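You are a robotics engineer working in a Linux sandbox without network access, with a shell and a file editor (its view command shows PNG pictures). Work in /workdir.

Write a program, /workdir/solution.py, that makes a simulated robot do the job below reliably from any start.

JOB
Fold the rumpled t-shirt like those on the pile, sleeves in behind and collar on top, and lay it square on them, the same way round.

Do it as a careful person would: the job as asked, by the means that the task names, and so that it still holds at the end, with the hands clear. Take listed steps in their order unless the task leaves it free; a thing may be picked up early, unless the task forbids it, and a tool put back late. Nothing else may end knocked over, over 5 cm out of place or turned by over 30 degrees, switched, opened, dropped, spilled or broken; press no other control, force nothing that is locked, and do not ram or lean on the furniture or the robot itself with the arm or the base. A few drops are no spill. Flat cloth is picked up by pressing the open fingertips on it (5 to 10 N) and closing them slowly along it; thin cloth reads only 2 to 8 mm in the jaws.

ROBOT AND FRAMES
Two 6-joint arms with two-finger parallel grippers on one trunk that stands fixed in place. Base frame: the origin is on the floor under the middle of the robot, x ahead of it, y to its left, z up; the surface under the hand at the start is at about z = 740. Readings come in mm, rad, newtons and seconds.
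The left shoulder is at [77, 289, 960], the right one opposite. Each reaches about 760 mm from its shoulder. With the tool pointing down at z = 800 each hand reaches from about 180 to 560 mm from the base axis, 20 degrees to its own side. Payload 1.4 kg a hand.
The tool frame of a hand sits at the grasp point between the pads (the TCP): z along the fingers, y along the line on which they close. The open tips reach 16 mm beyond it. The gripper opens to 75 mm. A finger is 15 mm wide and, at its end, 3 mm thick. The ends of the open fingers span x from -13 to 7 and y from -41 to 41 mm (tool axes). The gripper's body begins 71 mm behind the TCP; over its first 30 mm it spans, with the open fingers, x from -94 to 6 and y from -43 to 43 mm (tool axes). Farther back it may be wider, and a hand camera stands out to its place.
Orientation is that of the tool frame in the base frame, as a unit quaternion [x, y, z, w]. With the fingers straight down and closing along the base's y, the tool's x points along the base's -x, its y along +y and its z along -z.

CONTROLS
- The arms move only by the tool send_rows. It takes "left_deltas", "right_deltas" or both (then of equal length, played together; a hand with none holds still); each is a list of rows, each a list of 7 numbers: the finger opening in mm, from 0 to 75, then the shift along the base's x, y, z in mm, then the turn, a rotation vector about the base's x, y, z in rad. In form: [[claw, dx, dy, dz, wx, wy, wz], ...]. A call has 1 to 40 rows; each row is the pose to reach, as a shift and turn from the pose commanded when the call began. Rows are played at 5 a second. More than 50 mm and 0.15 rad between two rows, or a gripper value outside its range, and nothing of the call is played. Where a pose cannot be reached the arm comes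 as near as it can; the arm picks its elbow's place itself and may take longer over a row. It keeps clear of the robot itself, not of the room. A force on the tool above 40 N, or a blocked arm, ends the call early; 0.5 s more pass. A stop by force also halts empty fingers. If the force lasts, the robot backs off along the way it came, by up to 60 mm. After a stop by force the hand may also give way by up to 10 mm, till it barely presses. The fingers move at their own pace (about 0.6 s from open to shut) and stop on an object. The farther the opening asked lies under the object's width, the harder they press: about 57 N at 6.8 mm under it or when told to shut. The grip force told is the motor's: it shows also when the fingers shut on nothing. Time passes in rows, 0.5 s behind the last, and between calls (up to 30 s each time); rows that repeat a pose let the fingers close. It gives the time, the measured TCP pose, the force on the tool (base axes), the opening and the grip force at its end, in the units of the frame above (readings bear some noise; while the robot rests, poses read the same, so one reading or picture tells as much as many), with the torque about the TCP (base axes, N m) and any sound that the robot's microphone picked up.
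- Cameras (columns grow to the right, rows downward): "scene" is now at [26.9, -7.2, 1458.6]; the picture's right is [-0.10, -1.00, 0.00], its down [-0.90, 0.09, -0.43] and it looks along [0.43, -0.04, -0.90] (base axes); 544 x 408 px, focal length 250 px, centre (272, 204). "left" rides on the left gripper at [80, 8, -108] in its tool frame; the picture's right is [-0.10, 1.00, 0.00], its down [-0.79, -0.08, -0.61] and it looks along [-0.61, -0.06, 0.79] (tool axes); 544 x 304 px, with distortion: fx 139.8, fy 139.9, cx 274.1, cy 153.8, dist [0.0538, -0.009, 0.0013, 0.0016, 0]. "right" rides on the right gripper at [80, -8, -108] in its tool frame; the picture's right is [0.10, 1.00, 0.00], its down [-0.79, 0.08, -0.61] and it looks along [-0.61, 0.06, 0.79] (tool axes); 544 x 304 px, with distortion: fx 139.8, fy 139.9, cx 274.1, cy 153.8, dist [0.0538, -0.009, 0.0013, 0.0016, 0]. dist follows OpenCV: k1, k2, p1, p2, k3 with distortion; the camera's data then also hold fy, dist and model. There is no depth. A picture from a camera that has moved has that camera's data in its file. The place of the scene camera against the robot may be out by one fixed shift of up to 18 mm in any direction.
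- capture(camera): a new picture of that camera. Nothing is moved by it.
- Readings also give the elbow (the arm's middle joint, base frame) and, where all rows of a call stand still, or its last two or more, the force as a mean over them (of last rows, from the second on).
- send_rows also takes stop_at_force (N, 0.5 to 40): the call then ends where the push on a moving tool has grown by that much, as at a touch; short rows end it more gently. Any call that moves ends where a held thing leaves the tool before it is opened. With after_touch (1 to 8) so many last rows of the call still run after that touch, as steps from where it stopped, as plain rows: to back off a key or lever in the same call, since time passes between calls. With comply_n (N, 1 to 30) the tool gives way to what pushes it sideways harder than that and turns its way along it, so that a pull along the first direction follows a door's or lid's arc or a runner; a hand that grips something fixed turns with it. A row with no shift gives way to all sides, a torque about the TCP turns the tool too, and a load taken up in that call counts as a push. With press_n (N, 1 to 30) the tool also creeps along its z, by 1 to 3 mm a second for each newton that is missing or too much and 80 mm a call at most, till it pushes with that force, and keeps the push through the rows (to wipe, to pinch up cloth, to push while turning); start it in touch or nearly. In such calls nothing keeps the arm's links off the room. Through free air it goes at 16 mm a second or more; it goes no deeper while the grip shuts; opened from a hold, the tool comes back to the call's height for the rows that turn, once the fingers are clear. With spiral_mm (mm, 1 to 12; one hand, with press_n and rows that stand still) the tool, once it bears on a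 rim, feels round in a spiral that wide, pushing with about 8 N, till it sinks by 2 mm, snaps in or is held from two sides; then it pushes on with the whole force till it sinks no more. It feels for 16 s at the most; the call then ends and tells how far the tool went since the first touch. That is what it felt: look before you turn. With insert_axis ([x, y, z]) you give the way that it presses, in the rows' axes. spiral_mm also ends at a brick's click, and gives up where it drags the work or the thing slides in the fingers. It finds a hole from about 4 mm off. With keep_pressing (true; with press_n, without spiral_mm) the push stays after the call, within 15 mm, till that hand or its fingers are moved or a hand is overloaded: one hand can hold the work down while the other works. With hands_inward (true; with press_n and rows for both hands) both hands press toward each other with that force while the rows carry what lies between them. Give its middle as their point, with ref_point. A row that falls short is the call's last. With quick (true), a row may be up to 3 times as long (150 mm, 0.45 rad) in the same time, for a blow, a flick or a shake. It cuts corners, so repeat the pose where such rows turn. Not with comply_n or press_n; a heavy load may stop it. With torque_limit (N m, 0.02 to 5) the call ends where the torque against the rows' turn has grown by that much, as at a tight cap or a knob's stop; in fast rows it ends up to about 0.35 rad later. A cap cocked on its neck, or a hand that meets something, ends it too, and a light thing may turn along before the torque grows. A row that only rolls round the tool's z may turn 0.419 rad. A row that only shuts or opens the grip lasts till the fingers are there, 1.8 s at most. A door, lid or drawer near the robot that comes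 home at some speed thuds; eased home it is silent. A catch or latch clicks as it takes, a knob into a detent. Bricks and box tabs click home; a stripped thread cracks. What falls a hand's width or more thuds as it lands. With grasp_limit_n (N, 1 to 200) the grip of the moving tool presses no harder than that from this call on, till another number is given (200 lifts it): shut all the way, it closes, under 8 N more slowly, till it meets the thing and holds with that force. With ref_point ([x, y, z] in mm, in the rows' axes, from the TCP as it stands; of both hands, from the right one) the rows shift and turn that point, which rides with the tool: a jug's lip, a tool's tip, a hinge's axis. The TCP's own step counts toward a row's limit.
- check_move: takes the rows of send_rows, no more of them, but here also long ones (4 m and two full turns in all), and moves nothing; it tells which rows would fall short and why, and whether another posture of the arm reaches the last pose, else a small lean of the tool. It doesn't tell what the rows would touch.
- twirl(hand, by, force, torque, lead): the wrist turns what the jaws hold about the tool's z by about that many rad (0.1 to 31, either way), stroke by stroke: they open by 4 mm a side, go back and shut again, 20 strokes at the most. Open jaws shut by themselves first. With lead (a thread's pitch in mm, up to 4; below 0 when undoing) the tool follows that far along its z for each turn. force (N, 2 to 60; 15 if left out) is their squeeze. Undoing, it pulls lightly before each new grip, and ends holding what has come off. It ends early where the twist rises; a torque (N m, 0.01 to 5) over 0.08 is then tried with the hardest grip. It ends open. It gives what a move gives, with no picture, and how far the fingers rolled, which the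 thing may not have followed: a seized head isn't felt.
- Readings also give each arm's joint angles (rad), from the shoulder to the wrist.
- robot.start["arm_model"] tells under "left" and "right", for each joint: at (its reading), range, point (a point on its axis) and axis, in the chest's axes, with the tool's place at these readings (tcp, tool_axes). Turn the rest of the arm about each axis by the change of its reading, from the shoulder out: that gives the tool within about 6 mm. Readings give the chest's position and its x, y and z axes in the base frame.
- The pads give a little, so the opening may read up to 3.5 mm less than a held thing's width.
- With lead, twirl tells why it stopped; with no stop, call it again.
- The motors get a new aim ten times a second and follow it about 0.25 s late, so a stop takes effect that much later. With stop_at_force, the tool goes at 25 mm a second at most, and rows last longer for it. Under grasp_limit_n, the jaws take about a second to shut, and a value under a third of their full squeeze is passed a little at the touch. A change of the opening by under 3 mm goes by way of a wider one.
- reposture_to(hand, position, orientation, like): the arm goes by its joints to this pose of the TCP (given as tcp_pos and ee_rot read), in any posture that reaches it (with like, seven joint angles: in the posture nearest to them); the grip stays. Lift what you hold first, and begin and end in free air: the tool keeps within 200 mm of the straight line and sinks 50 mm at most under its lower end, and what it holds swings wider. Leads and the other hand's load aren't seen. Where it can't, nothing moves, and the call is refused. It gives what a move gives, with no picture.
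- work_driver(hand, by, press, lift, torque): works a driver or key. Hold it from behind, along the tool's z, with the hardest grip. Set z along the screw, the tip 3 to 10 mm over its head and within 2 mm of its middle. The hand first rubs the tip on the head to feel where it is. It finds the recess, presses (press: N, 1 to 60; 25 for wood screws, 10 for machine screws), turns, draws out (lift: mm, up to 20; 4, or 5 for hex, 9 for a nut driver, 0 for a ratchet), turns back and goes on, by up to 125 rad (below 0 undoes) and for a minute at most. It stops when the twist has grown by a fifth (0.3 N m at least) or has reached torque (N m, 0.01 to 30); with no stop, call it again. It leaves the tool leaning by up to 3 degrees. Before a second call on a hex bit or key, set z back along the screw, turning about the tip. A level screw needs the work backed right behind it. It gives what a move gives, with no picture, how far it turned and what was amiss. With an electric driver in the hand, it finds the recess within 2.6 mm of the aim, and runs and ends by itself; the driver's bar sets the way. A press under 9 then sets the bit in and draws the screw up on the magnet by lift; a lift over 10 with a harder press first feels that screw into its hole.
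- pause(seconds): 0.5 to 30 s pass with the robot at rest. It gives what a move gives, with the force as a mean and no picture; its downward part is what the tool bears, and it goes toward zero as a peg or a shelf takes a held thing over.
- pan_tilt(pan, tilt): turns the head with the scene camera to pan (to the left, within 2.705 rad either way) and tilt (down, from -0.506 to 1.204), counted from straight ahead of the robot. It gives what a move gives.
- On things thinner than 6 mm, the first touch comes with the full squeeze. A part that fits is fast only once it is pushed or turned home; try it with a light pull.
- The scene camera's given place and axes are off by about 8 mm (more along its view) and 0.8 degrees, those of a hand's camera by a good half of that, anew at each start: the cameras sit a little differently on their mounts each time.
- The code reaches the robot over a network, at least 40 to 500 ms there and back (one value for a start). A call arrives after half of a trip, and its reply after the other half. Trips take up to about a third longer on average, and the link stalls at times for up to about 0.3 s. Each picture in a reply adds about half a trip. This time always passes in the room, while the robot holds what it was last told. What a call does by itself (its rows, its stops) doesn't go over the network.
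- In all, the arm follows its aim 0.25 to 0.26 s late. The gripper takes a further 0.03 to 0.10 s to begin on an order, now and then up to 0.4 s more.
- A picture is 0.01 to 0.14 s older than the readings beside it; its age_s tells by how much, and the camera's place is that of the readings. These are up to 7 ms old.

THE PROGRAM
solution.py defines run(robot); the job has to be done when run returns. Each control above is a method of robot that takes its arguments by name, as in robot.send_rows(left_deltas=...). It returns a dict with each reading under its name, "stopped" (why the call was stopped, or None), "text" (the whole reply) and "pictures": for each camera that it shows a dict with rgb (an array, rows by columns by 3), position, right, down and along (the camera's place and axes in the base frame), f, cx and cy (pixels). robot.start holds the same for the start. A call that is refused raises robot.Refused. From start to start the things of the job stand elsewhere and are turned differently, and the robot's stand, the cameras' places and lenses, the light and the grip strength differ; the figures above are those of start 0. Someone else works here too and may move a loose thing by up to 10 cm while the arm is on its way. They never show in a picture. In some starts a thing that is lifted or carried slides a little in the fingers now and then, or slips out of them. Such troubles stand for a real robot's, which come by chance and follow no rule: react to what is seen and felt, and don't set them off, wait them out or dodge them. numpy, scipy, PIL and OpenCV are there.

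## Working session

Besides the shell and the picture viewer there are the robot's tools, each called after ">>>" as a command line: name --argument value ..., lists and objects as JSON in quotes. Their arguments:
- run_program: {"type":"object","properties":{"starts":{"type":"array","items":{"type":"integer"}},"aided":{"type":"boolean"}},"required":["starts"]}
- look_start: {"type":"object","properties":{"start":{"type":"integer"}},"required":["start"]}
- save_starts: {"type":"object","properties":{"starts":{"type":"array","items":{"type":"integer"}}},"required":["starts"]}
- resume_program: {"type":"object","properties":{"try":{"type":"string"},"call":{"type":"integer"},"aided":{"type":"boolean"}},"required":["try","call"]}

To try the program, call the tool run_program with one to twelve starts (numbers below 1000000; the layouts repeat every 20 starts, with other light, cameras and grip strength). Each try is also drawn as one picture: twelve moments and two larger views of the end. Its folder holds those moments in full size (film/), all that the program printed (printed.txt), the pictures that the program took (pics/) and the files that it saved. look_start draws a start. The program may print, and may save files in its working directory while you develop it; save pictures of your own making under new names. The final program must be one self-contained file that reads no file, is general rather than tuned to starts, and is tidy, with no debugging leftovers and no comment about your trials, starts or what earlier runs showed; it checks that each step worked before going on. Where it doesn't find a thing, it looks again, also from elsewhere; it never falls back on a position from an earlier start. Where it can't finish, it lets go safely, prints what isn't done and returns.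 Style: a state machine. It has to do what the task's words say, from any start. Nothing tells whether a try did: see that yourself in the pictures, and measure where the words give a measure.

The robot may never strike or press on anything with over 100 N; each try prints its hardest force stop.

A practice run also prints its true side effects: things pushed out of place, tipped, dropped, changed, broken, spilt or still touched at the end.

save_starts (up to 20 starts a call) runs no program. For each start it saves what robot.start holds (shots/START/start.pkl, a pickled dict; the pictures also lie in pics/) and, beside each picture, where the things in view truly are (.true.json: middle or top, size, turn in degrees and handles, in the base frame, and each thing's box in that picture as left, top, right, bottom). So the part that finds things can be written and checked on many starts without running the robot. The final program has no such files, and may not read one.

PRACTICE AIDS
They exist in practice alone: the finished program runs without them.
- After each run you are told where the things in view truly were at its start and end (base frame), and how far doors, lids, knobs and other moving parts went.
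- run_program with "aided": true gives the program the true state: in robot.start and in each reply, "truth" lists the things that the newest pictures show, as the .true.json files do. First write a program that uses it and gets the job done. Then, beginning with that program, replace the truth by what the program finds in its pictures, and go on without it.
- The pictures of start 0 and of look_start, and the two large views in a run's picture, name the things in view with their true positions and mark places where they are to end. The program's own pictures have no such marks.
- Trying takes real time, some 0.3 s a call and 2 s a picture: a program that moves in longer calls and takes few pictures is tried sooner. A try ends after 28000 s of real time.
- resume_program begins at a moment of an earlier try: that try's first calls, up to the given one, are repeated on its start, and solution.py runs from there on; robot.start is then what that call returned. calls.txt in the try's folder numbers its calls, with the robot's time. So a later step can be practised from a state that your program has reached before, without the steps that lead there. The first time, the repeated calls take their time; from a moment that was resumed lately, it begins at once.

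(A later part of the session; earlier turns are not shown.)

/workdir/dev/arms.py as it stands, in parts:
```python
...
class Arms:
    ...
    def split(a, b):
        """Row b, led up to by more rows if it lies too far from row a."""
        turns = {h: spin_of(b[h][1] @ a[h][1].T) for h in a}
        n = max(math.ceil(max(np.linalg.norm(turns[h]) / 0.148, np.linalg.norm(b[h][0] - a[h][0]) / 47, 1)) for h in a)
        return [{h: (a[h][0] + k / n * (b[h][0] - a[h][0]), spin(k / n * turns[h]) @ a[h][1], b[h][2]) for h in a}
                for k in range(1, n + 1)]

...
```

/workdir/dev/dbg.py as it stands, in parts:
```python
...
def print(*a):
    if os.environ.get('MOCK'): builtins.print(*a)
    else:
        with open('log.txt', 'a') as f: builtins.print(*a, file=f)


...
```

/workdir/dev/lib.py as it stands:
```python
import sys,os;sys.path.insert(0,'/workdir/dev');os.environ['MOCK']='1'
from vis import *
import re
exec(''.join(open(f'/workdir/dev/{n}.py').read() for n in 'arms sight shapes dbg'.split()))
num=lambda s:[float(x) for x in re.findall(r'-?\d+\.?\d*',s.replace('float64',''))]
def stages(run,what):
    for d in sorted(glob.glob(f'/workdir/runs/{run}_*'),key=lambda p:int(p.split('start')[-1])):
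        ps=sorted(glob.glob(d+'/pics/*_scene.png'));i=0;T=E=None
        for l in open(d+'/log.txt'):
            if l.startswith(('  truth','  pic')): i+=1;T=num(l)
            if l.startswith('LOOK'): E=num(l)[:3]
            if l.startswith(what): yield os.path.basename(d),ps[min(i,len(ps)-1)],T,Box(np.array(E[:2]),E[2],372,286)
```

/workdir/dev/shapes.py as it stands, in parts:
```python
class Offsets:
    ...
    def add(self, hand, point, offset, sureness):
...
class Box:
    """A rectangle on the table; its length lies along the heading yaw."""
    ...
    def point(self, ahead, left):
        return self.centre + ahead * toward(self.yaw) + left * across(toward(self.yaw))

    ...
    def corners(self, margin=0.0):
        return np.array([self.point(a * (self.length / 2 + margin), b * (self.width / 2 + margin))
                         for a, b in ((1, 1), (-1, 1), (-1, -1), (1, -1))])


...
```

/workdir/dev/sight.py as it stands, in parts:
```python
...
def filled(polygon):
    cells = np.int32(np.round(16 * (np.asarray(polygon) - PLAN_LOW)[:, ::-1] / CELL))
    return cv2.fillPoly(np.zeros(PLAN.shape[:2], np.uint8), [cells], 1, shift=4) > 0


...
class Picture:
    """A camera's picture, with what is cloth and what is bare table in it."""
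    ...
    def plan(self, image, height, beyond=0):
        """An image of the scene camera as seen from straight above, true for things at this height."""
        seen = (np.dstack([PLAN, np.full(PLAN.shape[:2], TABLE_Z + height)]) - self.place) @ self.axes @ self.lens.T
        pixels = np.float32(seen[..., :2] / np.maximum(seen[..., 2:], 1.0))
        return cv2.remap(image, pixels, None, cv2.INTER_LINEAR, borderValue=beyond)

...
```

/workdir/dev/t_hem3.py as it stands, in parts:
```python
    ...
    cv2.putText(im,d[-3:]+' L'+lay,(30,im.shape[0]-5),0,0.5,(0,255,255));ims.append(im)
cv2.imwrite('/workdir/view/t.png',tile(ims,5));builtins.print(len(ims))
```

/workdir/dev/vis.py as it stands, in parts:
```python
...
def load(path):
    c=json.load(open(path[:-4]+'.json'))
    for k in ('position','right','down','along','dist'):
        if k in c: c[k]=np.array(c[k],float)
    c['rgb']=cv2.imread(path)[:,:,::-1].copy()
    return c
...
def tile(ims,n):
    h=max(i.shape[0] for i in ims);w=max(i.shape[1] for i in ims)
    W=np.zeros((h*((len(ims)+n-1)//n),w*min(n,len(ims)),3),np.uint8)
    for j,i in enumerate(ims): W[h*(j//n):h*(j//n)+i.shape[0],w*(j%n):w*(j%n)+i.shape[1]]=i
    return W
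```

View /workdir/view/hands.png

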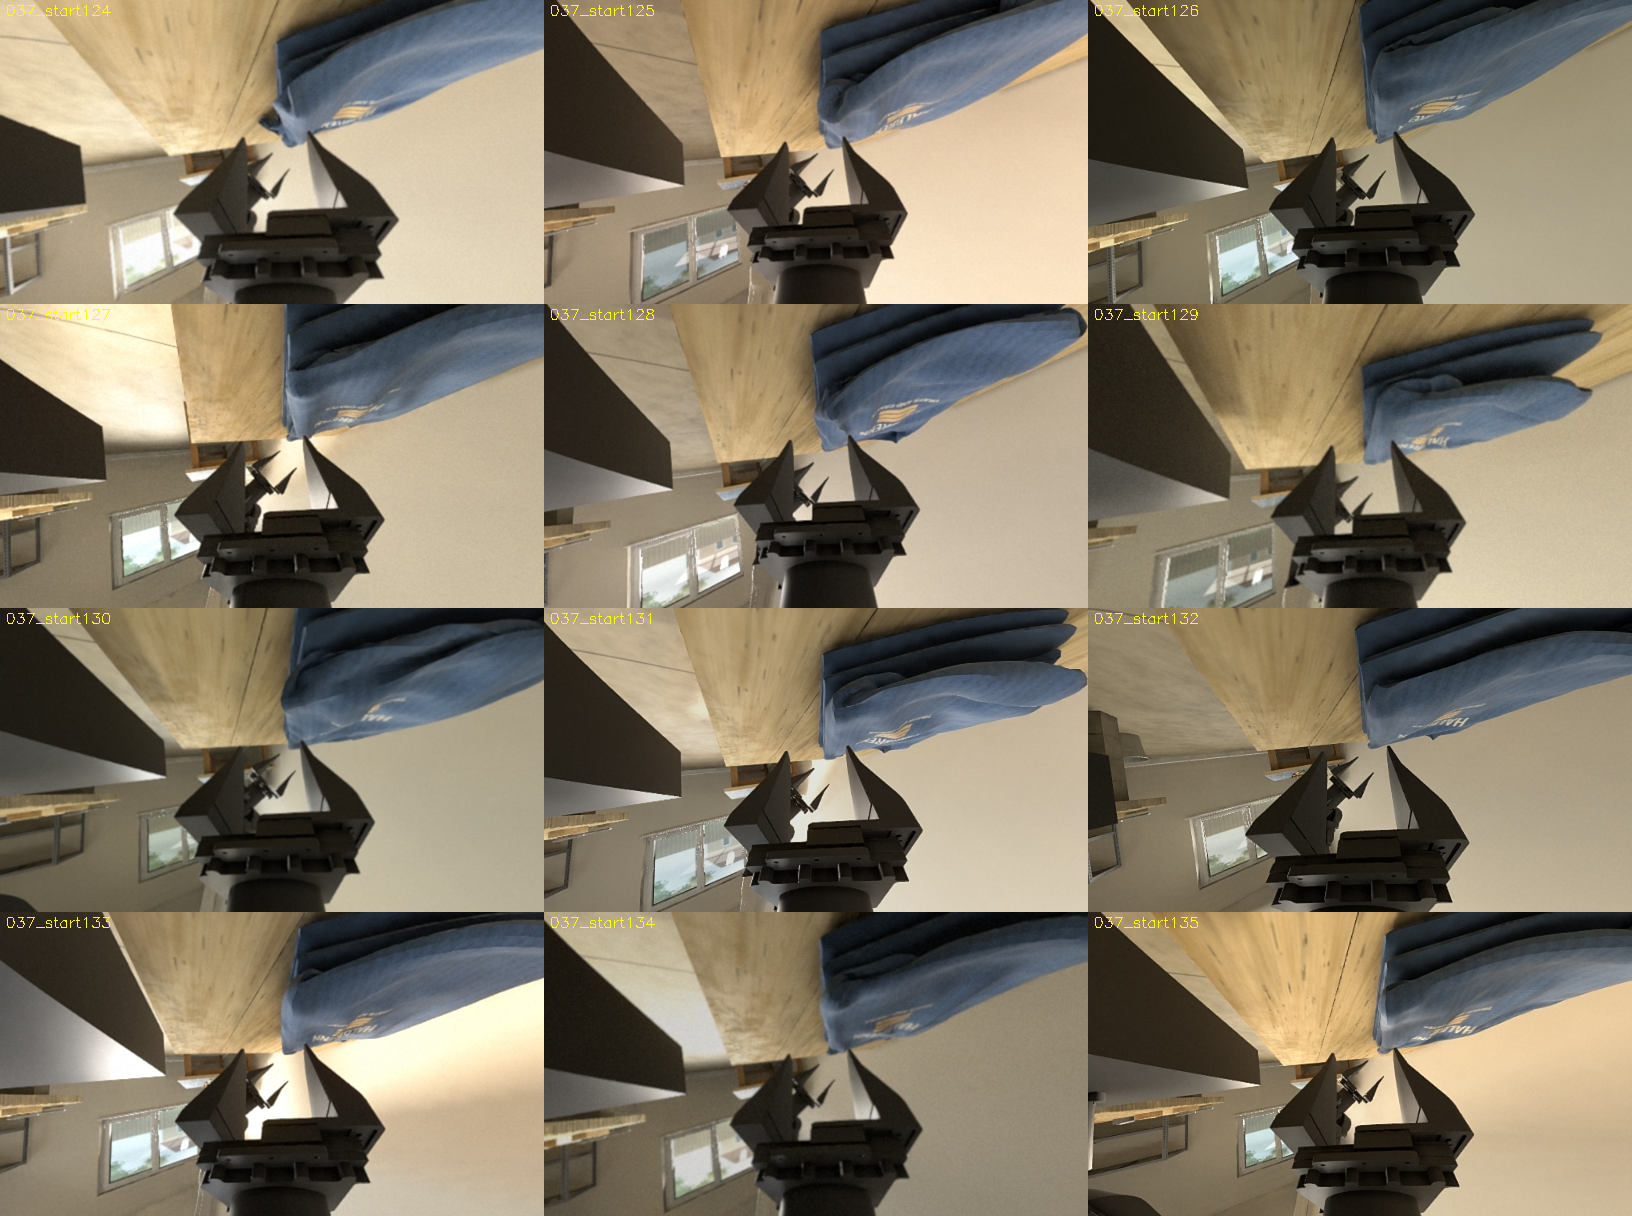

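```bash
cd /workdir && cat > dev/t_top.py <<'E'
import sys,re,glob,numpy as np
num=lambda s:[float(x) for x in re.findall(r'-?\d+\.?\d*',s.replace('float64',''))]
f=lambda v:','.join(str(int(round(x))) for x in v)
for run in sys.argv[1:]:
 for d in sorted(glob.glob(f'/workdir/runs/{run}_*'),key=lambda p:int(p.split('start')[-1])):
    print(run,d.split('start')[-1],end=': ')
    for l in open(d+'/log.txt'):
        if l.startswith('halved'): n=num(l);H='pf %d L %s'%(n[4],f(n[5:7]))
        if l.startswith('  truth'): T=num(l)
        if l.startswith('PACKET'):
            n=num(l.split('with')[1]);print('%d/%d%s(b%s)'%(T[15],T[-1],'E'*('True' in l),f(n[2:4])),end=' ')
        if l.startswith('FINAL'): print('FINAL %d/%d'%(T[15],T[-1]),H,end='')
    print()
E
python3 dev/t_top.py 032 033 036 037; cat runs/037_start131/calls.txt | tail -32 | cut -c1-120
```

```text
032 88: 824/793(b4,4) 820/792(b10,14) FINAL 817/792 pf 148 L 366,12
032 89: 827/796(b4,4) 836/796(b17,3) 841/797(b21,-5) FINAL 838/796 pf 162 L 388,-2
032 90: 827/794(b4,4) 830/794(b4,8) 828/793(b6,3) 827/793(b5,-2) 829/794(b3,-9) FINAL 829/793 pf 151 L 362,20
032 91: 835/792(b4,4) 821/792(b-1,7) FINAL 817/791 pf 145 L 363,8
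032 92: 820/792(b4,4) 819/792(b0,-1) FINAL 815/792 pf 136 L 349,2
032 93: 831/794(b4,4) FINAL 829/792 pf 150 L 375,14
032 94: 830/793(b4,4) 826/793(b2,12) 824/792(b5,22) FINAL 823/791 pf 150 L 372,10
032 95: 816/793(b4,4) 818/793(b9,7) FINAL 818/792 pf 164 L 384,10
032 96: 820/794(b4,4) FINAL 821/794 pf 150 L 362,34
032 97: 820/794(b4,4) 815/793(b13,9) FINAL 819/792 pf 153 L 366,-2
032 98: 820/794(b4,4) 827/792(b12,14) FINAL 825/791 pf 137 L 352,30
032 99: 822/794(b4,4) 825/794(b6,12) FINAL 824/794 pf 145 L 363,16
033 100: 818/792(b4,4) 815/792(b0,2) FINAL 814/791 pf 161 L 384,-12
033 101: 828/793(b4,4) 821/790(b5,2) 822/791E(b12,5) FINAL 822/791 pf 129 L 344,-64
033 102: 826/795(b4,4) 824/794(b14,7) FINAL 824/794 pf 145 L 360,48
033 103: 822/794(b4,4) 822/793(b6,8) FINAL 821/792 pf 152 L 374,14
033 104: 824/793(b4,4) 826/792(b8,15) FINAL 823/791 pf 146 L 354,24
033 105: 828/793(b4,4) FINAL 828/792 pf 159 L 378,-2
033 106: 822/792(b4,4) 821/790(b4,6) 821/792E(b4,8) FINAL 817/791 pf 136 L 354,48
033 107: 819/791(b4,4) FINAL 812/791 pf 131 L 337,42
033 108: 828/794(b4,4) 827/792(b1,-2) FINAL 824/791 pf 136 L 357,6
033 109: 
033 110: 836/793(b4,4) 834/791(b0,7) FINAL 833/790 pf 134 L 343,30
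033 111: 821/793(b4,4) 819/792(b6,-2) 820/792(b6,-13) FINAL 814/791 pf 140 L 354,28
036 112: 
036 113: 827/792(b4,4) 826/791(b8,-6) 825/792(b9,-16) 824/792E(b18,-18) 833/793E(b34,-13) FINAL 833/793 pf 179 L 404,-34
036 114: 843/794(b4,4) FINAL 842/794 pf 160 L 380,-8
036 115: 823/793(b4,4) FINAL 825/793 pf 173 L 396,-24
036 116: 823/793(b4,4) FINAL 819/793 pf 166 L 388,-30
036 117: 
036 118: 
036 119: 824/793(b4,4) FINAL 823/792 pf 162 L 387,-6
036 120: 
036 121: 
036 122: 824/794(b4,4) FINAL 824/794 pf 160 L 387,-18
036 123: 818/793(b4,4) 818/791(b9,0) FINAL 819/791 pf 157 L 382,-28
037 124: 829/794(b4,4) 823/793(b11,14) FINAL 829/793 pf 165 L 390,-18
037 125: 825/793(b4,4) 820/791(b7,4) 821/792(b5,-3) 821/792(b8,-11) 821/791(b10,-18) FINAL 825/791 pf 159 L 373,-16
037 126: 820/791(b4,4) 820/792E(b6,7) FINAL 812/791 pf 144 L 369,18
037 127: 830/792(b4,4) 824/791(b5,5) FINAL 820/790 pf 138 L 350,10
037 128: 835/794(b4,4) 834/794(b12,12) 835/793(b19,18) FINAL 833/792 pf 145 L 370,4
037 129: 847/798(b4,4) 846/796(b20,3) 843/795(b31,-3) FINAL 842/794 pf 154 L 354,28
037 130: 834/796(b4,4) 837/796(b16,17) 841/796(b18,23) FINAL 841/796 pf 149 L 365,2
037 131: 839/794(b4,4) FINAL 839/793 pf 147 L 375,-16
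037 132: 823/791(b4,4) 825/791(b0,1) FINAL 824/791 pf 148 L 372,-4
037 133: 827/793(b4,4) FINAL 816/791 pf 160 L 388,-10
037 134: 830/792(b4,4) 835/792(b4,13) FINAL 833/790 pf 152 L 363,2
037 135: 834/793(b4,4) 832/792(b-2,5) FINAL 832/792 pf 152 L 378,2
40 93.3 s capture
41 97.8 s send_rows
42 102.6 s send_rows
43 103.3 s send_rows
44 104.7 s send_rows
45 108.1 s send_rows
46 108.2 s capture
47 112.5 s send_rows
48 112.6 s capture
49 112.7 s capture
50 112.9 s capture
51 114.4 s send_rows
52 120.3 s send_rows
53 122.3 s send_rows
54 125.5 s send_rows
55 125.6 s capture
56 130.4 s send_rows
57 133.5 s send_rows
58 136.9 s send_rows
59 137.0 s capture
60 143.7 s send_rows
61 143.7 s capture
62 143.8 s capture
63 146.4 s send_rows
64 149.6 s send_rows
65 149.6 s capture
66 154.5 s send_rows
67 159.3 s send_rows
68 160.1 s send_rows
69 161.6 s send_rows
70 165.0 s send_rows
71 165.0 s capture
```

```bash
cd /workdir && cat > dev/t_hg.py <<'E'
import sys;sys.path.insert(0,'/workdir/dev')
from lib import *
ims=[]
for d,p,T,E in stages(sys.argv[1],'REFIND'):
    im=cv2.resize(cv2.imread(p)[90:340,20:320],None,fx=1.35,fy=1.35,interpolation=cv2.INTER_CUBIC)
    cv2.putText(im,d,(5,15),0,0.5,(0,255,255));ims.append(im)
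cv2.imwrite('/workdir/view/t.png',tile(ims,4))
E
python3 dev/t_hg.py 037
```

```text
(no output)
```

View /workdir/view/t.png

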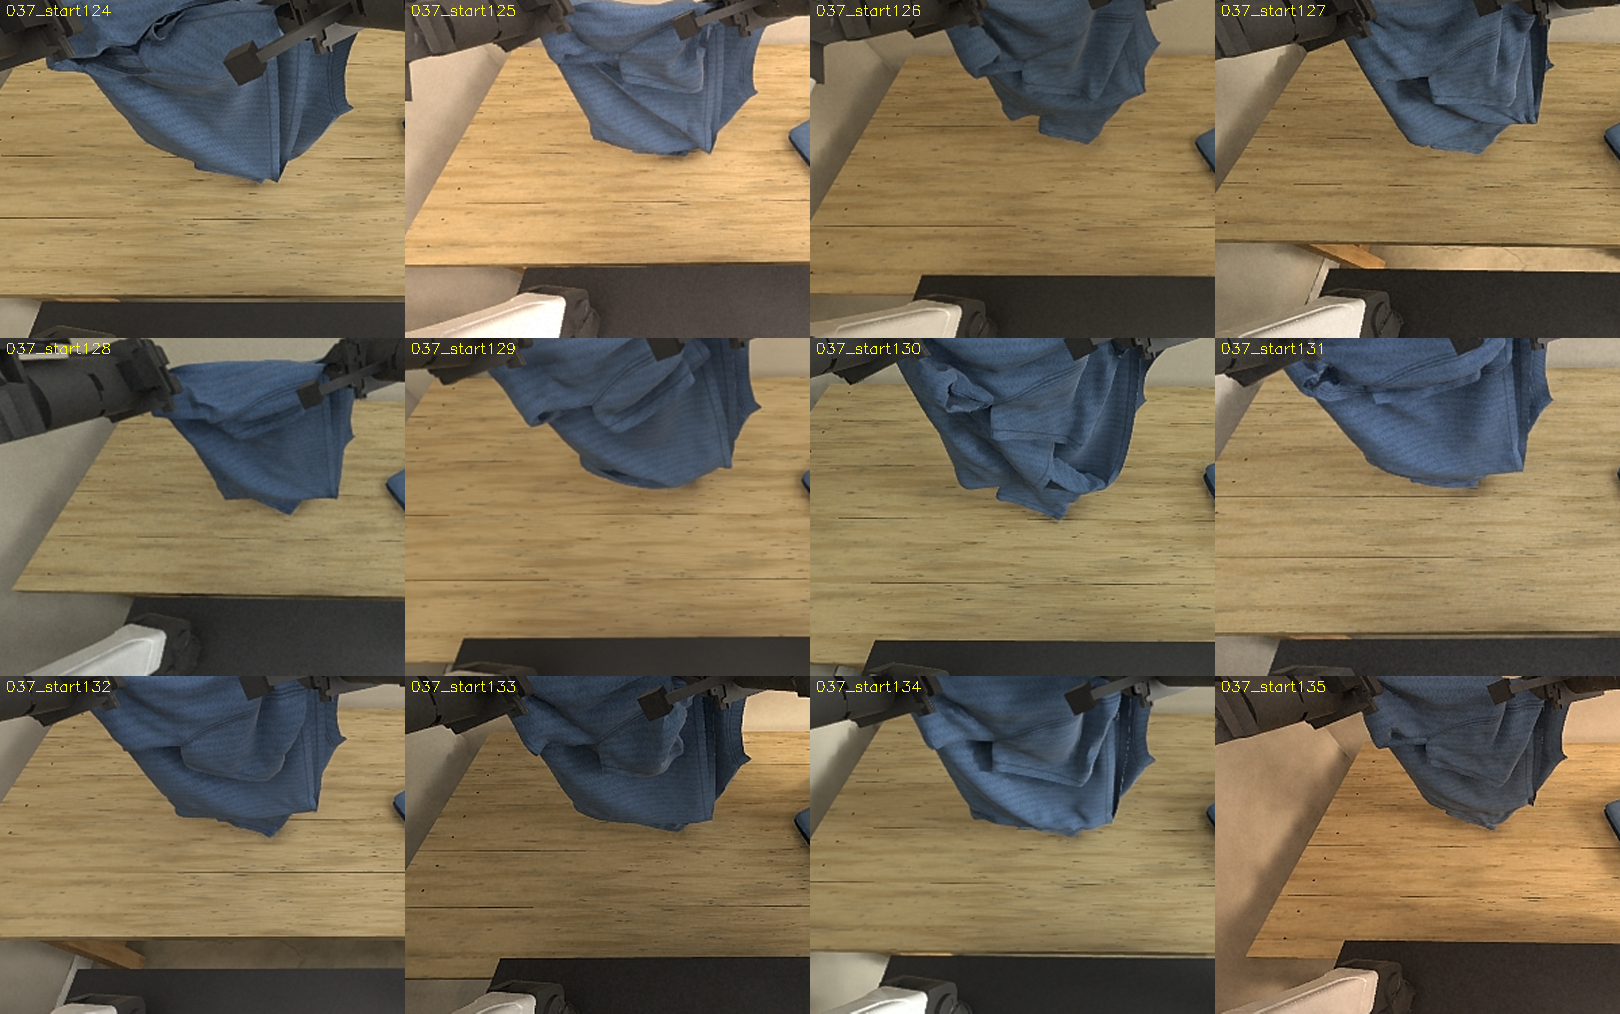

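```bash
cd /workdir && cat > /tmp/t.py <<'E'
import sys;sys.path.insert(0,'/workdir/dev')
from lib import *
ims=[];seen=set()
for d,p,T,E in stages('037','PACKET'):
    if d in seen or d[-3:] not in ('124','125','130','135'): continue
    seen.add(d);P=Picture(load(p));im=cv2.imread(p)
    cv2.drawContours(im,cv2.findContours(np.uint8(P.cloth>0),cv2.RETR_LIST,1)[0],-1,(0,255,0),1)
    im=cv2.resize(im[110:380,200:544],None,fx=2,fy=2,interpolation=cv2.INTER_CUBIC);cv2.putText(im,d,(5,15),0,0.5,(0,255,255));ims.append(im)
cv2.imwrite('/workdir/view/t.png',tile(ims,2))
E
python3 /tmp/t.py
cat > dev/t_skew.py <<'E'
import sys,re,glob,numpy as np
num=lambda s:[float(x) for x in re.findall(r'-?\d+\.?\d*',s.replace('float64',''))]
f=lambda v:','.join('%4d'%round(x) for x in v)
X=[]
for run in sys.argv[1:]:
  for d in sorted(glob.glob(f'/workdir/runs/{run}_*'),key=lambda p:int(p.split('start')[-1])):
    H=fin=None;cl={};off={}
    for l in open(d+'/log.txt'):
        if l.startswith('  PILE'): P=num(l)
        if l.startswith('  truth'): T=num(l)
        if l.startswith('  reg'): off[l[6]]=np.array(num(l)[:4])
        if l.startswith('halved'): H=num(l);TH=T
        if l.startswith('closed'): cl[l[7]]=num(l)[:2]+off[l[7]][2:]
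        if l.startswith('FINAL'):
            a=np.radians(P[3]);R=np.array([[np.cos(a),np.sin(a)],[-np.sin(a),np.cos(a)]]);L=lambda p:R@(np.array(p)-P[:2])
            C=[L(T[16+3*i:18+3*i]) for i in range(4)];c=lambda a,b:max(C,key=lambda p:a*p[0]+b*p[1])
            fin=L(T[12:14]),c(-1,1),c(-1,-1),c(1,1),c(1,-1),T[15],num(l)[6]
    if not H or fin is None or abs(fin[0][0]-160)>80: continue
    a=H[2];R=np.array([[np.cos(a),np.sin(a)],[-np.sin(a),np.cos(a)]]);loc=lambda p:R@(np.array(p[:2])-H[:2]);o=(off['l'][:2]+off['r'][:2])/2
    l,r=loc(cl['l']),loc(cl['r'])
    print(d[-11:].replace('_start',' '),'pf',int(H[4]),'col',f(H[5:7]),'sl %5.2f st %4.1f'%tuple(H[7:9]),'neck',f(loc(TH[12:14]+o)),'pinch',f(l),f(r),'skew %3d'%(r[1]-l[1]),'| neck',f(fin[0]),'ff',f(fin[1]),'nf',f(fin[2]),'fs',f(fin[3]),'ns',f(fin[4]),'top %d cr %d'%fin[5:])
    X.append([H[4],*H[5:9],*l,*r,*np.ravel(fin[:5]),*fin[5:]])
np.save('/tmp/X.npy',X)
E
python3 dev/t_skew.py 032 033 036 037
```

```text
032 88 pf 148 col  366,  12 sl -0.04 st  5.2 neck  345,  15 pinch   29,-118  267,-120 skew  -2 | neck  167, -11 ff -172, 140 nf -187,-129 fs  161, 124 ns  140,-156 top 817 cr 5
032 89 pf 162 col  388,  -2 sl -0.01 st  6.7 neck  360,   0 pinch   28,-115  257,-144 skew -29 | neck  143,   1 ff -156, 119 nf -203,-102 fs  169, 134 ns  112,-143 top 838 cr 5
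032 90 pf 151 col  362,  20 sl -0.12 st  6.0 neck  343,  20 pinch   34,-133  273,-137 skew  -4 | neck  147,  26 ff -210, 107 nf -175,-139 fs  148, 123 ns  133,-111 top 829 cr 5
032 91 pf 145 col  363,   8 sl -0.13 st  5.4 neck  341,   8 pinch   18,-109  273,-134 skew -24 | neck  164,  -1 ff -187, 130 nf -173,-131 fs  143, 142 ns  148,-148 top 817 cr 5
032 92 pf 136 col  349,   2 sl -0.05 st  4.7 neck  330,   1 pinch   34,-123  274,-145 skew -21 | neck  156,   0 ff -179, 134 nf -173,-120 fs  139, 147 ns  133,-145 top 815 cr 6
032 93 pf 150 col  375,  14 sl -0.08 st  4.4 neck  355,  18 pinch   30,-126  271,-135 skew  -9 | neck  166, -12 ff -160, 142 nf -176,-139 fs  147, 126 ns  139,-156 top 829 cr 9
032 94 pf 150 col  372,  10 sl -0.06 st  9.0 neck  354,  24 pinch   42,-116  270,-130 skew -14 | neck  160,   8 ff -183, 136 nf -190,-118 fs  137, 122 ns  140,-151 top 823 cr 6
032 95 pf 164 col  384,  10 sl -0.03 st  5.6 neck  373,  20 pinch   31,-131  257,-134 skew  -3 | neck  155,  16 ff -191, 140 nf -190,-137 fs  139, 139 ns  126,-135 top 818 cr 6
032 96 pf 150 col  362,  34 sl -0.30 st 11.3 neck  352,  10 pinch   30,-115  272,-128 skew -13 | neck  165, -21 ff -175, 116 nf -201,-112 fs  147, 129 ns  135,-142 top 821 cr 12
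032 97 pf 153 col  366,  -2 sl -0.04 st  4.1 neck  343,  -1 pinch   32,-130  271,-141 skew -11 | neck  155, -15 ff -182, 123 nf -185,-121 fs  148, 139 ns  141,-148 top 819 cr 3
032 98 pf 137 col  352,  30 sl -0.20 st  6.2 neck  331,  34 pinch   34,-119  284,-113 skew   5 | neck  158,   9 ff -190, 126 nf -186,-131 fs  151, 128 ns  132,-145 top 825 cr 4
032 99 pf 145 col  363,  16 sl -0.16 st  5.1 neck  345,   5 pinch   36,-124  271,-122 skew   1 | neck  162,   0 ff -197, 131 nf -184,-126 fs  147, 137 ns  153,-123 top 824 cr 4
33 100 pf 161 col  384, -12 sl -0.01 st  7.3 neck  370,  -5 pinch   33,-133  263,-140 skew  -7 | neck  148,  29 ff -209, 128 nf -172,-136 fs  141, 139 ns  168, -49 top 814 cr 4
33 101 pf 129 col  344, -64 sl -0.01 st 11.0 neck  312,  24 pinch   38,-128  271,-138 skew  -9 | neck  158,  54 ff -198, 119 nf -121,-136 fs  153, 131 ns  179, -93 top 822 cr 8
33 102 pf 145 col  360,  48 sl -0.29 st  9.3 neck  346,  26 pinch   29,-135  256,-127 skew   8 | neck  146,   7 ff -180, 125 nf -192,-116 fs  131, 136 ns  123,-140 top 824 cr 8
33 103 pf 152 col  374,  14 sl -0.04 st  5.7 neck  355,  17 pinch   31,-125  263,-124 skew   0 | neck  150,   9 ff -185, 129 nf -185,-131 fs  139, 144 ns  140,-120 top 821 cr 4
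33 104 pf 146 col  354,  24 sl -0.21 st  6.5 neck  336,  25 pinch   12,-111  267,-123 skew -11 | neck  154,  14 ff -197, 131 nf -190,-124 fs  137, 136 ns  131,-151 top 823 cr 6
33 105 pf 159 col  378,  -2 sl -0.09 st  5.0 neck  360,  -6 pinch   29,-114  263,-137 skew -23 | neck  162,   5 ff -190, 123 nf -171,-132 fs  149, 117 ns  148,-143 top 828 cr 4
33 106 pf 136 col  354,  48 sl -0.17 st  3.5 neck  332,  29 pinch   30,-131  257,-130 skew   0 | neck  166, -47 ff -138, 134 nf -178,-128 fs  179, 119 ns  144,-166 top 817 cr 16
33 107 pf 131 col  337,  42 sl -0.25 st  4.5 neck  321,  20 pinch   34,-121  269,-121 skew   0 | neck  150,  19 ff -208, 139 nf -154,-139 fs  122, 139 ns  149,-131 top 812 cr 7
33 108 pf 136 col  357,   6 sl -0.03 st  4.6 neck  329,   4 pinch   31,-120  269,-139 skew -19 | neck  149, -12 ff -170, 142 nf -178,-131 fs  127, 145 ns  140,-147 top 824 cr 8
33 110 pf 134 col  343,  30 sl -0.20 st  6.6 neck  326,  19 pinch   33,-124  248,-125 skew  -1 | neck  159, -12 ff -164, 129 nf -164,-146 fs  127, 143 ns  153,-136 top 833 cr 7
33 111 pf 140 col  354,  28 sl -0.23 st  6.0 neck  339,  23 pinch   30,-117  269,-125 skew  -8 | neck  162,   8 ff -188, 136 nf -177,-135 fs  140, 160 ns  143,-139 top 814 cr 3
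36 113 pf 179 col  404, -34 sl  0.08 st  5.9 neck  382, -42 pinch   30,-120  246,-151 skew -30 | neck  107,  -6 ff -213, 127 nf -192,-145 fs  105, 140 ns   89,-123 top 833 cr 10
36 114 pf 160 col  380,  -8 sl -0.07 st  9.5 neck  366,   2 pinch   33,-126  260,-136 skew -10 | neck  161,  12 ff -169, 127 nf -186,-131 fs  176,  89 ns  140,-128 top 842 cr 5
36 115 pf 173 col  396, -24 sl  0.06 st  7.6 neck  387, -15 pinch   34,-124  244,-137 skew -13 | neck  148,  -8 ff -217, 117 nf -189,-147 fs  138, 150 ns  161, -87 top 825 cr 9
36 116 pf 166 col  388, -30 sl  0.00 st 10.3 neck  372, -35 pinch   30,-125  252,-142 skew -16 | neck  152, -19 ff -190, 135 nf -187,-131 fs  144, 132 ns  161,-100 top 819 cr 8
36 119 pf 162 col  387,  -6 sl -0.02 st  5.5 neck  370,  -8 pinch   34,-121  240,-135 skew -14 | neck  150,  -4 ff -194, 151 nf -188,-128 fs  172,  75 ns  129,-132 top 823 cr 4
36 122 pf 160 col  387, -18 sl  0.01 st  6.2 neck  362, -27 pinch   33,-120  260,-144 skew -23 | neck  160, -10 ff -178, 121 nf -193,-115 fs  160, 134 ns  174, -91 top 824 cr 4
36 123 pf 157 col  382, -28 sl  0.08 st  4.9 neck  362, -30 pinch   30,-120  266,-144 skew -24 | neck  167, -36 ff -167, 131 nf -173,-126 fs  170, 150 ns  172,-116 top 819 cr 4
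37 124 pf 165 col  390, -18 sl  0.08 st  5.1 neck  368, -18 pinch   31,-121  248,-143 skew -21 | neck  146,  -1 ff -212, 127 nf -194,-134 fs  132, 139 ns  133,-107 top 829 cr 8
37 125 pf 159 col  373, -16 sl -0.15 st 13.0 neck  363,   2 pinch   31,-127  263,-148 skew -20 | neck  159,  43 ff -211, 112 nf -158,-142 fs  149, 143 ns  135,-126 top 825 cr 5
37 126 pf 144 col  369,  18 sl -0.08 st  5.1 neck  349,  16 pinch    2, -99  266,-120 skew -21 | neck  173, -26 ff -151, 144 nf -180,-124 fs  155, 134 ns  168,-126 top 812 cr 6
37 127 pf 138 col  350,  10 sl -0.16 st  7.0 neck  315,  -1 pinch   34,-119  267,-126 skew  -7 | neck  165, -13 ff -172, 134 nf -164,-136 fs  146, 145 ns  151,-145 top 820 cr 11
37 128 pf 145 col  370,   4 sl -0.00 st 13.7 neck  353,  22 pinch   28,-132  268,-137 skew  -4 | neck  173,  18 ff -170, 120 nf -166,-134 fs  145, 118 ns  147,-138 top 833 cr 5
37 129 pf 154 col  354,  28 sl -0.21 st  6.3 neck  331,  20 pinch   27,-114  268,-129 skew -14 | neck  157,  -7 ff -156, 110 nf -186,-115 fs  138, 144 ns  123,-155 top 842 cr 7
37 130 pf 149 col  365,   2 sl -0.13 st  7.4 neck  356,   2 pinch   34,-117  254,-136 skew -19 | neck  163,   7 ff -174, 111 nf -139,-162 fs  121, 143 ns  169,-126 top 841 cr 13
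37 131 pf 147 col  375, -16 sl  0.00 st  7.5 neck  359, -13 pinch   31,-124  268,-146 skew -21 | neck  159,  -5 ff -161, 127 nf -178,-132 fs  131, 134 ns  136,-137 top 839 cr 8
37 132 pf 148 col  372,  -4 sl -0.08 st  6.1 neck  356,  -7 pinch   31,-124  261,-146 skew -21 | neck  174,  -8 ff -168, 135 nf -168,-126 fs  143, 129 ns  157,-143 top 824 cr 6
37 133 pf 160 col  388, -10 sl  0.01 st  4.7 neck  371, -11 pinch   33,-125  259,-146 skew -20 | neck  158, -16 ff -203, 132 nf -188,-140 fs  139, 142 ns  139,-151 top 816 cr 10
37 134 pf 152 col  363,   2 sl -0.13 st  5.3 neck  345,  -8 pinch   28,-124  269,-136 skew -12 | neck  164, -19 ff -177, 134 nf -174,-135 fs  160, 113 ns  138,-151 top 833 cr 12
37 135 pf 152 col  378,   2 sl -0.08 st  6.9 neck  364,   0 pinch   31,-123  250,-154 skew -31 | neck  162,   0 ff -187, 114 nf -174,-144 fs  141, 134 ns  154,-138 top 832 cr 10
```

View /workdir/view/t.png

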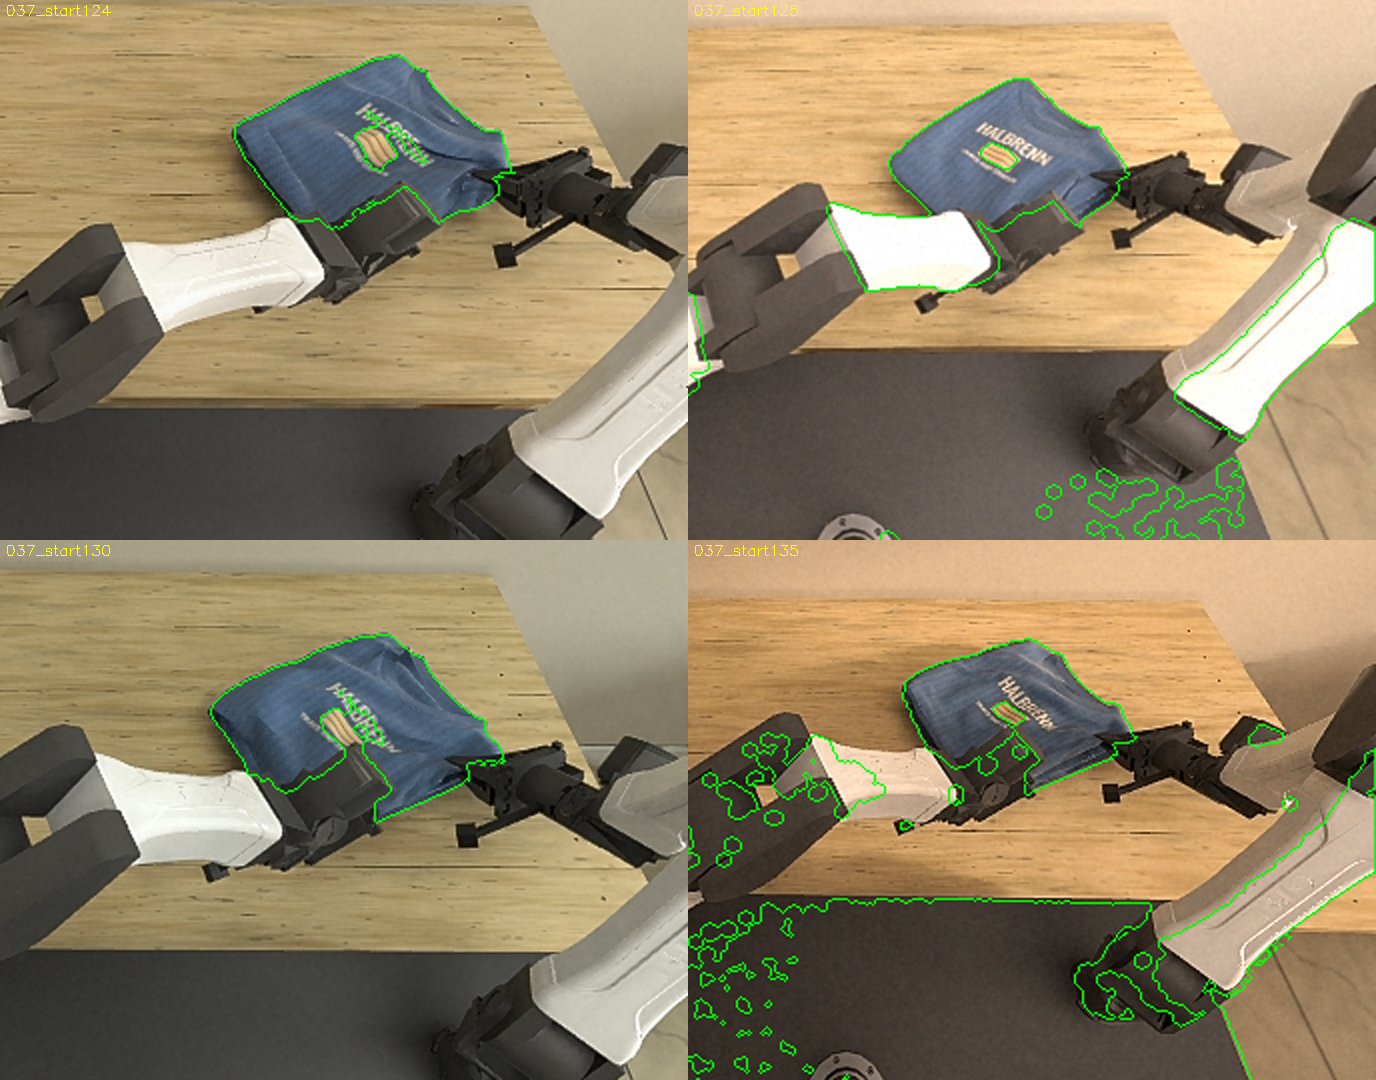

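```bash
cd /workdir && cat > dev/t_col2.py <<'E'
import sys;sys.path.insert(0,'/workdir/dev')
from lib import *
import pickle
rows=[];out=[]
for run in ('020','022','024','025','026','032','033','036','037'):
  for what in ('waist','PACKET','FINAL'):
    seen=set()
    try:
      for d,p,T,E in stages(run,what):
        if d in seen: continue
        seen.add(d);P=Picture(load(p));c=cv2.GaussianBlur(np.float32(P.rgb),(0,0),.7)+8;ref=np.median(np.log(c[...,2]/c[...,0])-P.tint)
        box=Box(np.array([450,0.]),0,250,300) if what=='waist' else Box(E.point(0,90),E.yaw,280,60)
        cl=P.plan(P.tint,4 if what=='waist' else 60)[filled(box.corners())]
        pl=P.tint[345:375,200:340];wd=P.plan(P.tint,0)[filled(Box(np.array([850,400.]),0,60,200).corners())]
        rows.append((np.median(cl)-np.percentile(pl,90),d,what,round(ref,2),'cloth',np.percentile(cl,[10,50,90])*100,'plate',np.percentile(pl,[50,90,99])*100,'wood',np.percentile(wd,[50,95])*100,'light',np.percentile(P.plan(P.light,4 if what=='waist' else 60)[filled(box.corners())],90).round()))
    except Exception as e: print(run,what,repr(e))
rows.sort(key=lambda r:r[0]);print(len(rows))
for r in rows[:22]+rows[len(rows)//2:][:3]: print(round(r[0],2),*r[1:])
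print('--');rows.sort(key=lambda r:-r[7][1])
for r in rows[:10]: print(round(r[0],2),*r[1:])
print('--');rows.sort(key=lambda r:r[5][0])
for r in rows[:10]: print(round(r[0],2),*r[1:])
print(sorted(r[-1] for r in rows)[-10:])
E
python3 dev/t_col2.py
```

```text
299
0.3 026_start74 FINAL 0.29 cloth [-7.2 -1.1  1.2] plate [-34.3 -31.5 -29.7] wood [-89.1 -85.2] light 130.0
0.31 026_start74 PACKET 0.12 cloth [11.  16.7 20.4] plate [-17.2 -14.2 -12.5] wood [-71.5 -68. ] light 135.0
0.31 037_start133 PACKET 0.24 cloth [-8.7 -0.3  1.6] plate [-33.6 -31.1 -29.6] wood [-94.7 -91. ] light 131.0
0.31 037_start133 FINAL 0.26 cloth [-10.4  -1.8   0.5] plate [-35.4 -32.9 -31.4] wood [-96.2 -92.3] light 135.0
0.32 024_start43 PACKET 0.14 cloth [ 9.4 14.5 19.7] plate [-20.4 -18.  -16.3] wood [-64.8 -47.9] light 126.0
0.33 024_start43 FINAL 0.3 cloth [-8.7 -1.8  3.3] plate [-37.3 -34.9 -33.4] wood [-81.  -63.9] light 127.0
0.33 026_start65 PACKET 0.22 cloth [-22.4  -0.9   2.7] plate [-36.4 -34.  -32.7] wood [-84.2 -81.4] light 163.0
0.33 020_start14 PACKET 0.12 cloth [-4.2 13.7 17.6] plate [-22.2 -19.6 -18.1] wood [-69.9 -67.2] light 169.0
0.33 020_start14 FINAL 0.27 cloth [-19.5  -1.3   2.6] plate [-37.1 -34.6 -33.3] wood [-84.7 -81.9] light 168.0
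0.35 033_start106 PACKET 0.25 cloth [-5.5  0.5  4.1] plate [-37.2 -34.3 -32.3] wood [-93.  -87.5] light 103.0
0.35 033_start106 FINAL 0.26 cloth [-4.3 -1.   2.5] plate [-38.7 -35.9 -33.9] wood [-94.4 -89.1] light 109.0
0.35 026_start74 waist 0.31 cloth [-1.   1.4  3. ] plate [-36.6 -34.  -32.4] wood [-90.9 -87.3] light 131.0
0.36 020_start3 PACKET 0.19 cloth [-1.   2.2  4.2] plate [-34.6 -33.4 -32.6] wood [-81.6 -78.5] light 101.0
0.36 026_start65 FINAL 0.25 cloth [-8.9 -0.9  2.3] plate [-39.3 -37.  -35.8] wood [-87.2 -84.1] light 155.0
0.36 032_start96 PACKET 0.16 cloth [13.  17.3 19.8] plate [-22.2 -18.9 -17.5] wood [-71.8 -69.3] light 128.0
0.36 032_start96 FINAL 0.34 cloth [-5.  -0.4  2.6] plate [-39.9 -36.7 -35.2] wood [-89.2 -87. ] light 128.0
0.36 026_start67 PACKET 0.33 cloth [-6.1  0.5  2.9] plate [-37.6 -35.9 -34.4] wood [-83.5 -81. ] light 103.0
0.36 020_start6 PACKET 0.06 cloth [ 9.3 16.5 23.1] plate [-22.3 -19.9 -18.4] wood [-69.4 -65.8] light 121.0
0.37 020_start3 FINAL 0.21 cloth [-2.8  1.   2.9] plate [-36.9 -35.7 -34.7] wood [-82.8 -79.6] light 104.0
0.37 024_start43 waist 0.31 cloth [-0.9  1.   2.7] plate [-38.2 -35.8 -34.4] wood [-82.1 -64.5] light 114.0
0.37 020_start6 FINAL 0.25 cloth [-8.9 -2.1  4.4] plate [-41.5 -39.  -37.2] wood [-88.  -84.9] light 128.0
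0.37 020_start16 PACKET 0.15 cloth [ 8.8 14.5 20. ] plate [-24.9 -22.8 -21.4] wood [-70.9 -68.2] light 109.0
0.43 026_start73 FINAL 0.37 cloth [-7.9 -0.3  2.1] plate [-44.2 -43.6 -43.1] wood [-88.9 -73. ] light 138.0
0.43 022_start33 FINAL 0.26 cloth [-3.3  0.7  3.2] plate [-43.8 -42.6 -41.8] wood [-89.3 -85. ] light 125.0
0.43 033_start104 FINAL 0.4 cloth [-9.   1.8  4.6] plate [-43.8 -41.6 -40.3] wood [-90.3 -85.7] light 118.0
--
0.31 026_start74 PACKET 0.12 cloth [11.  16.7 20.4] plate [-17.2 -14.2 -12.5] wood [-71.5 -68. ] light 135.0
0.32 024_start43 PACKET 0.14 cloth [ 9.4 14.5 19.7] plate [-20.4 -18.  -16.3] wood [-64.8 -47.9] light 126.0
0.36 032_start96 PACKET 0.16 cloth [13.  17.3 19.8] plate [-22.2 -18.9 -17.5] wood [-71.8 -69.3] light 128.0
0.33 020_start14 PACKET 0.12 cloth [-4.2 13.7 17.6] plate [-22.2 -19.6 -18.1] wood [-69.9 -67.2] light 169.0
0.36 020_start6 PACKET 0.06 cloth [ 9.3 16.5 23.1] plate [-22.3 -19.9 -18.4] wood [-69.4 -65.8] light 121.0
0.38 037_start135 PACKET -0.01 cloth [ 5.4 15.9 19.8] plate [-24.2 -21.7 -20.1] wood [-74.2 -70.4] light 143.0
0.39 024_start47 PACKET 0.14 cloth [13.9 17.4 20.8] plate [-24.4 -22.  -20.3] wood [-68.4 -66.1] light 123.0
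0.42 020_start10 PACKET 0.14 cloth [ 6.3 19.8 22.4] plate [-24.8 -22.5 -21. ] wood [-72.6 -68.6] light 116.0
0.43 037_start127 PACKET 0.1 cloth [12.4 20.2 22.2] plate [-24.6 -22.7 -21.1] wood [-67.7 -64.4] light 118.0
0.37 020_start16 PACKET 0.15 cloth [ 8.8 14.5 20. ] plate [-24.9 -22.8 -21.4] wood [-70.9 -68.2] light 109.0
--
0.41 026_start64 PACKET 0.33 cloth [-27.3   0.1   3.8] plate [-42.  -41.  -40.2] wood [-86.3 -82.4] light 126.0
0.4 026_start75 PACKET 0.35 cloth [-26.8   0.5   4.8] plate [-41.1 -39.9 -38.9] wood [-88.2 -83.7] light 116.0
0.4 020_start17 FINAL 0.41 cloth [-24.2  -3.8   2.3] plate [-44.6 -43.4 -42. ] wood [-89.2 -84.3] light 159.0
0.33 026_start65 PACKET 0.22 cloth [-22.4  -0.9   2.7] plate [-36.4 -34.  -32.7] wood [-84.2 -81.4] light 163.0
0.41 037_start130 PACKET 0.39 cloth [-20.8  -1.    4.4] plate [-43.2 -42.2 -41.3] wood [-86.9 -63.5] light 122.0
0.39 020_start11 FINAL 0.44 cloth [-20.1  -5.3   1.6] plate [-44.9 -43.9 -43. ] wood [-88.7 -85.8] light 123.0
0.41 033_start101 PACKET 0.45 cloth [-19.9  -0.8   3.3] plate [-42.2 -41.5 -40.7] wood [-87.7 -85. ] light 118.0
0.33 020_start14 FINAL 0.27 cloth [-19.5  -1.3   2.6] plate [-37.1 -34.6 -33.3] wood [-84.7 -81.9] light 168.0
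0.4 020_start9 FINAL 0.35 cloth [-18.4  -0.7   3.8] plate [-42.4 -41.1 -39.3] wood [-89.2 -84.8] light 111.0
0.4 020_start8 FINAL 0.3 cloth [-15.5  -4.3   3. ] plate [-45.3 -44.  -42.9] wood [-87.3 -84.9] light 115.0
[np.float32(149.0), np.float32(153.0), np.float32(155.0), np.float32(156.0), np.float32(157.0), np.float32(158.0), np.float32(159.0), np.float32(163.0), np.float32(168.0), np.float32(169.0)]
```

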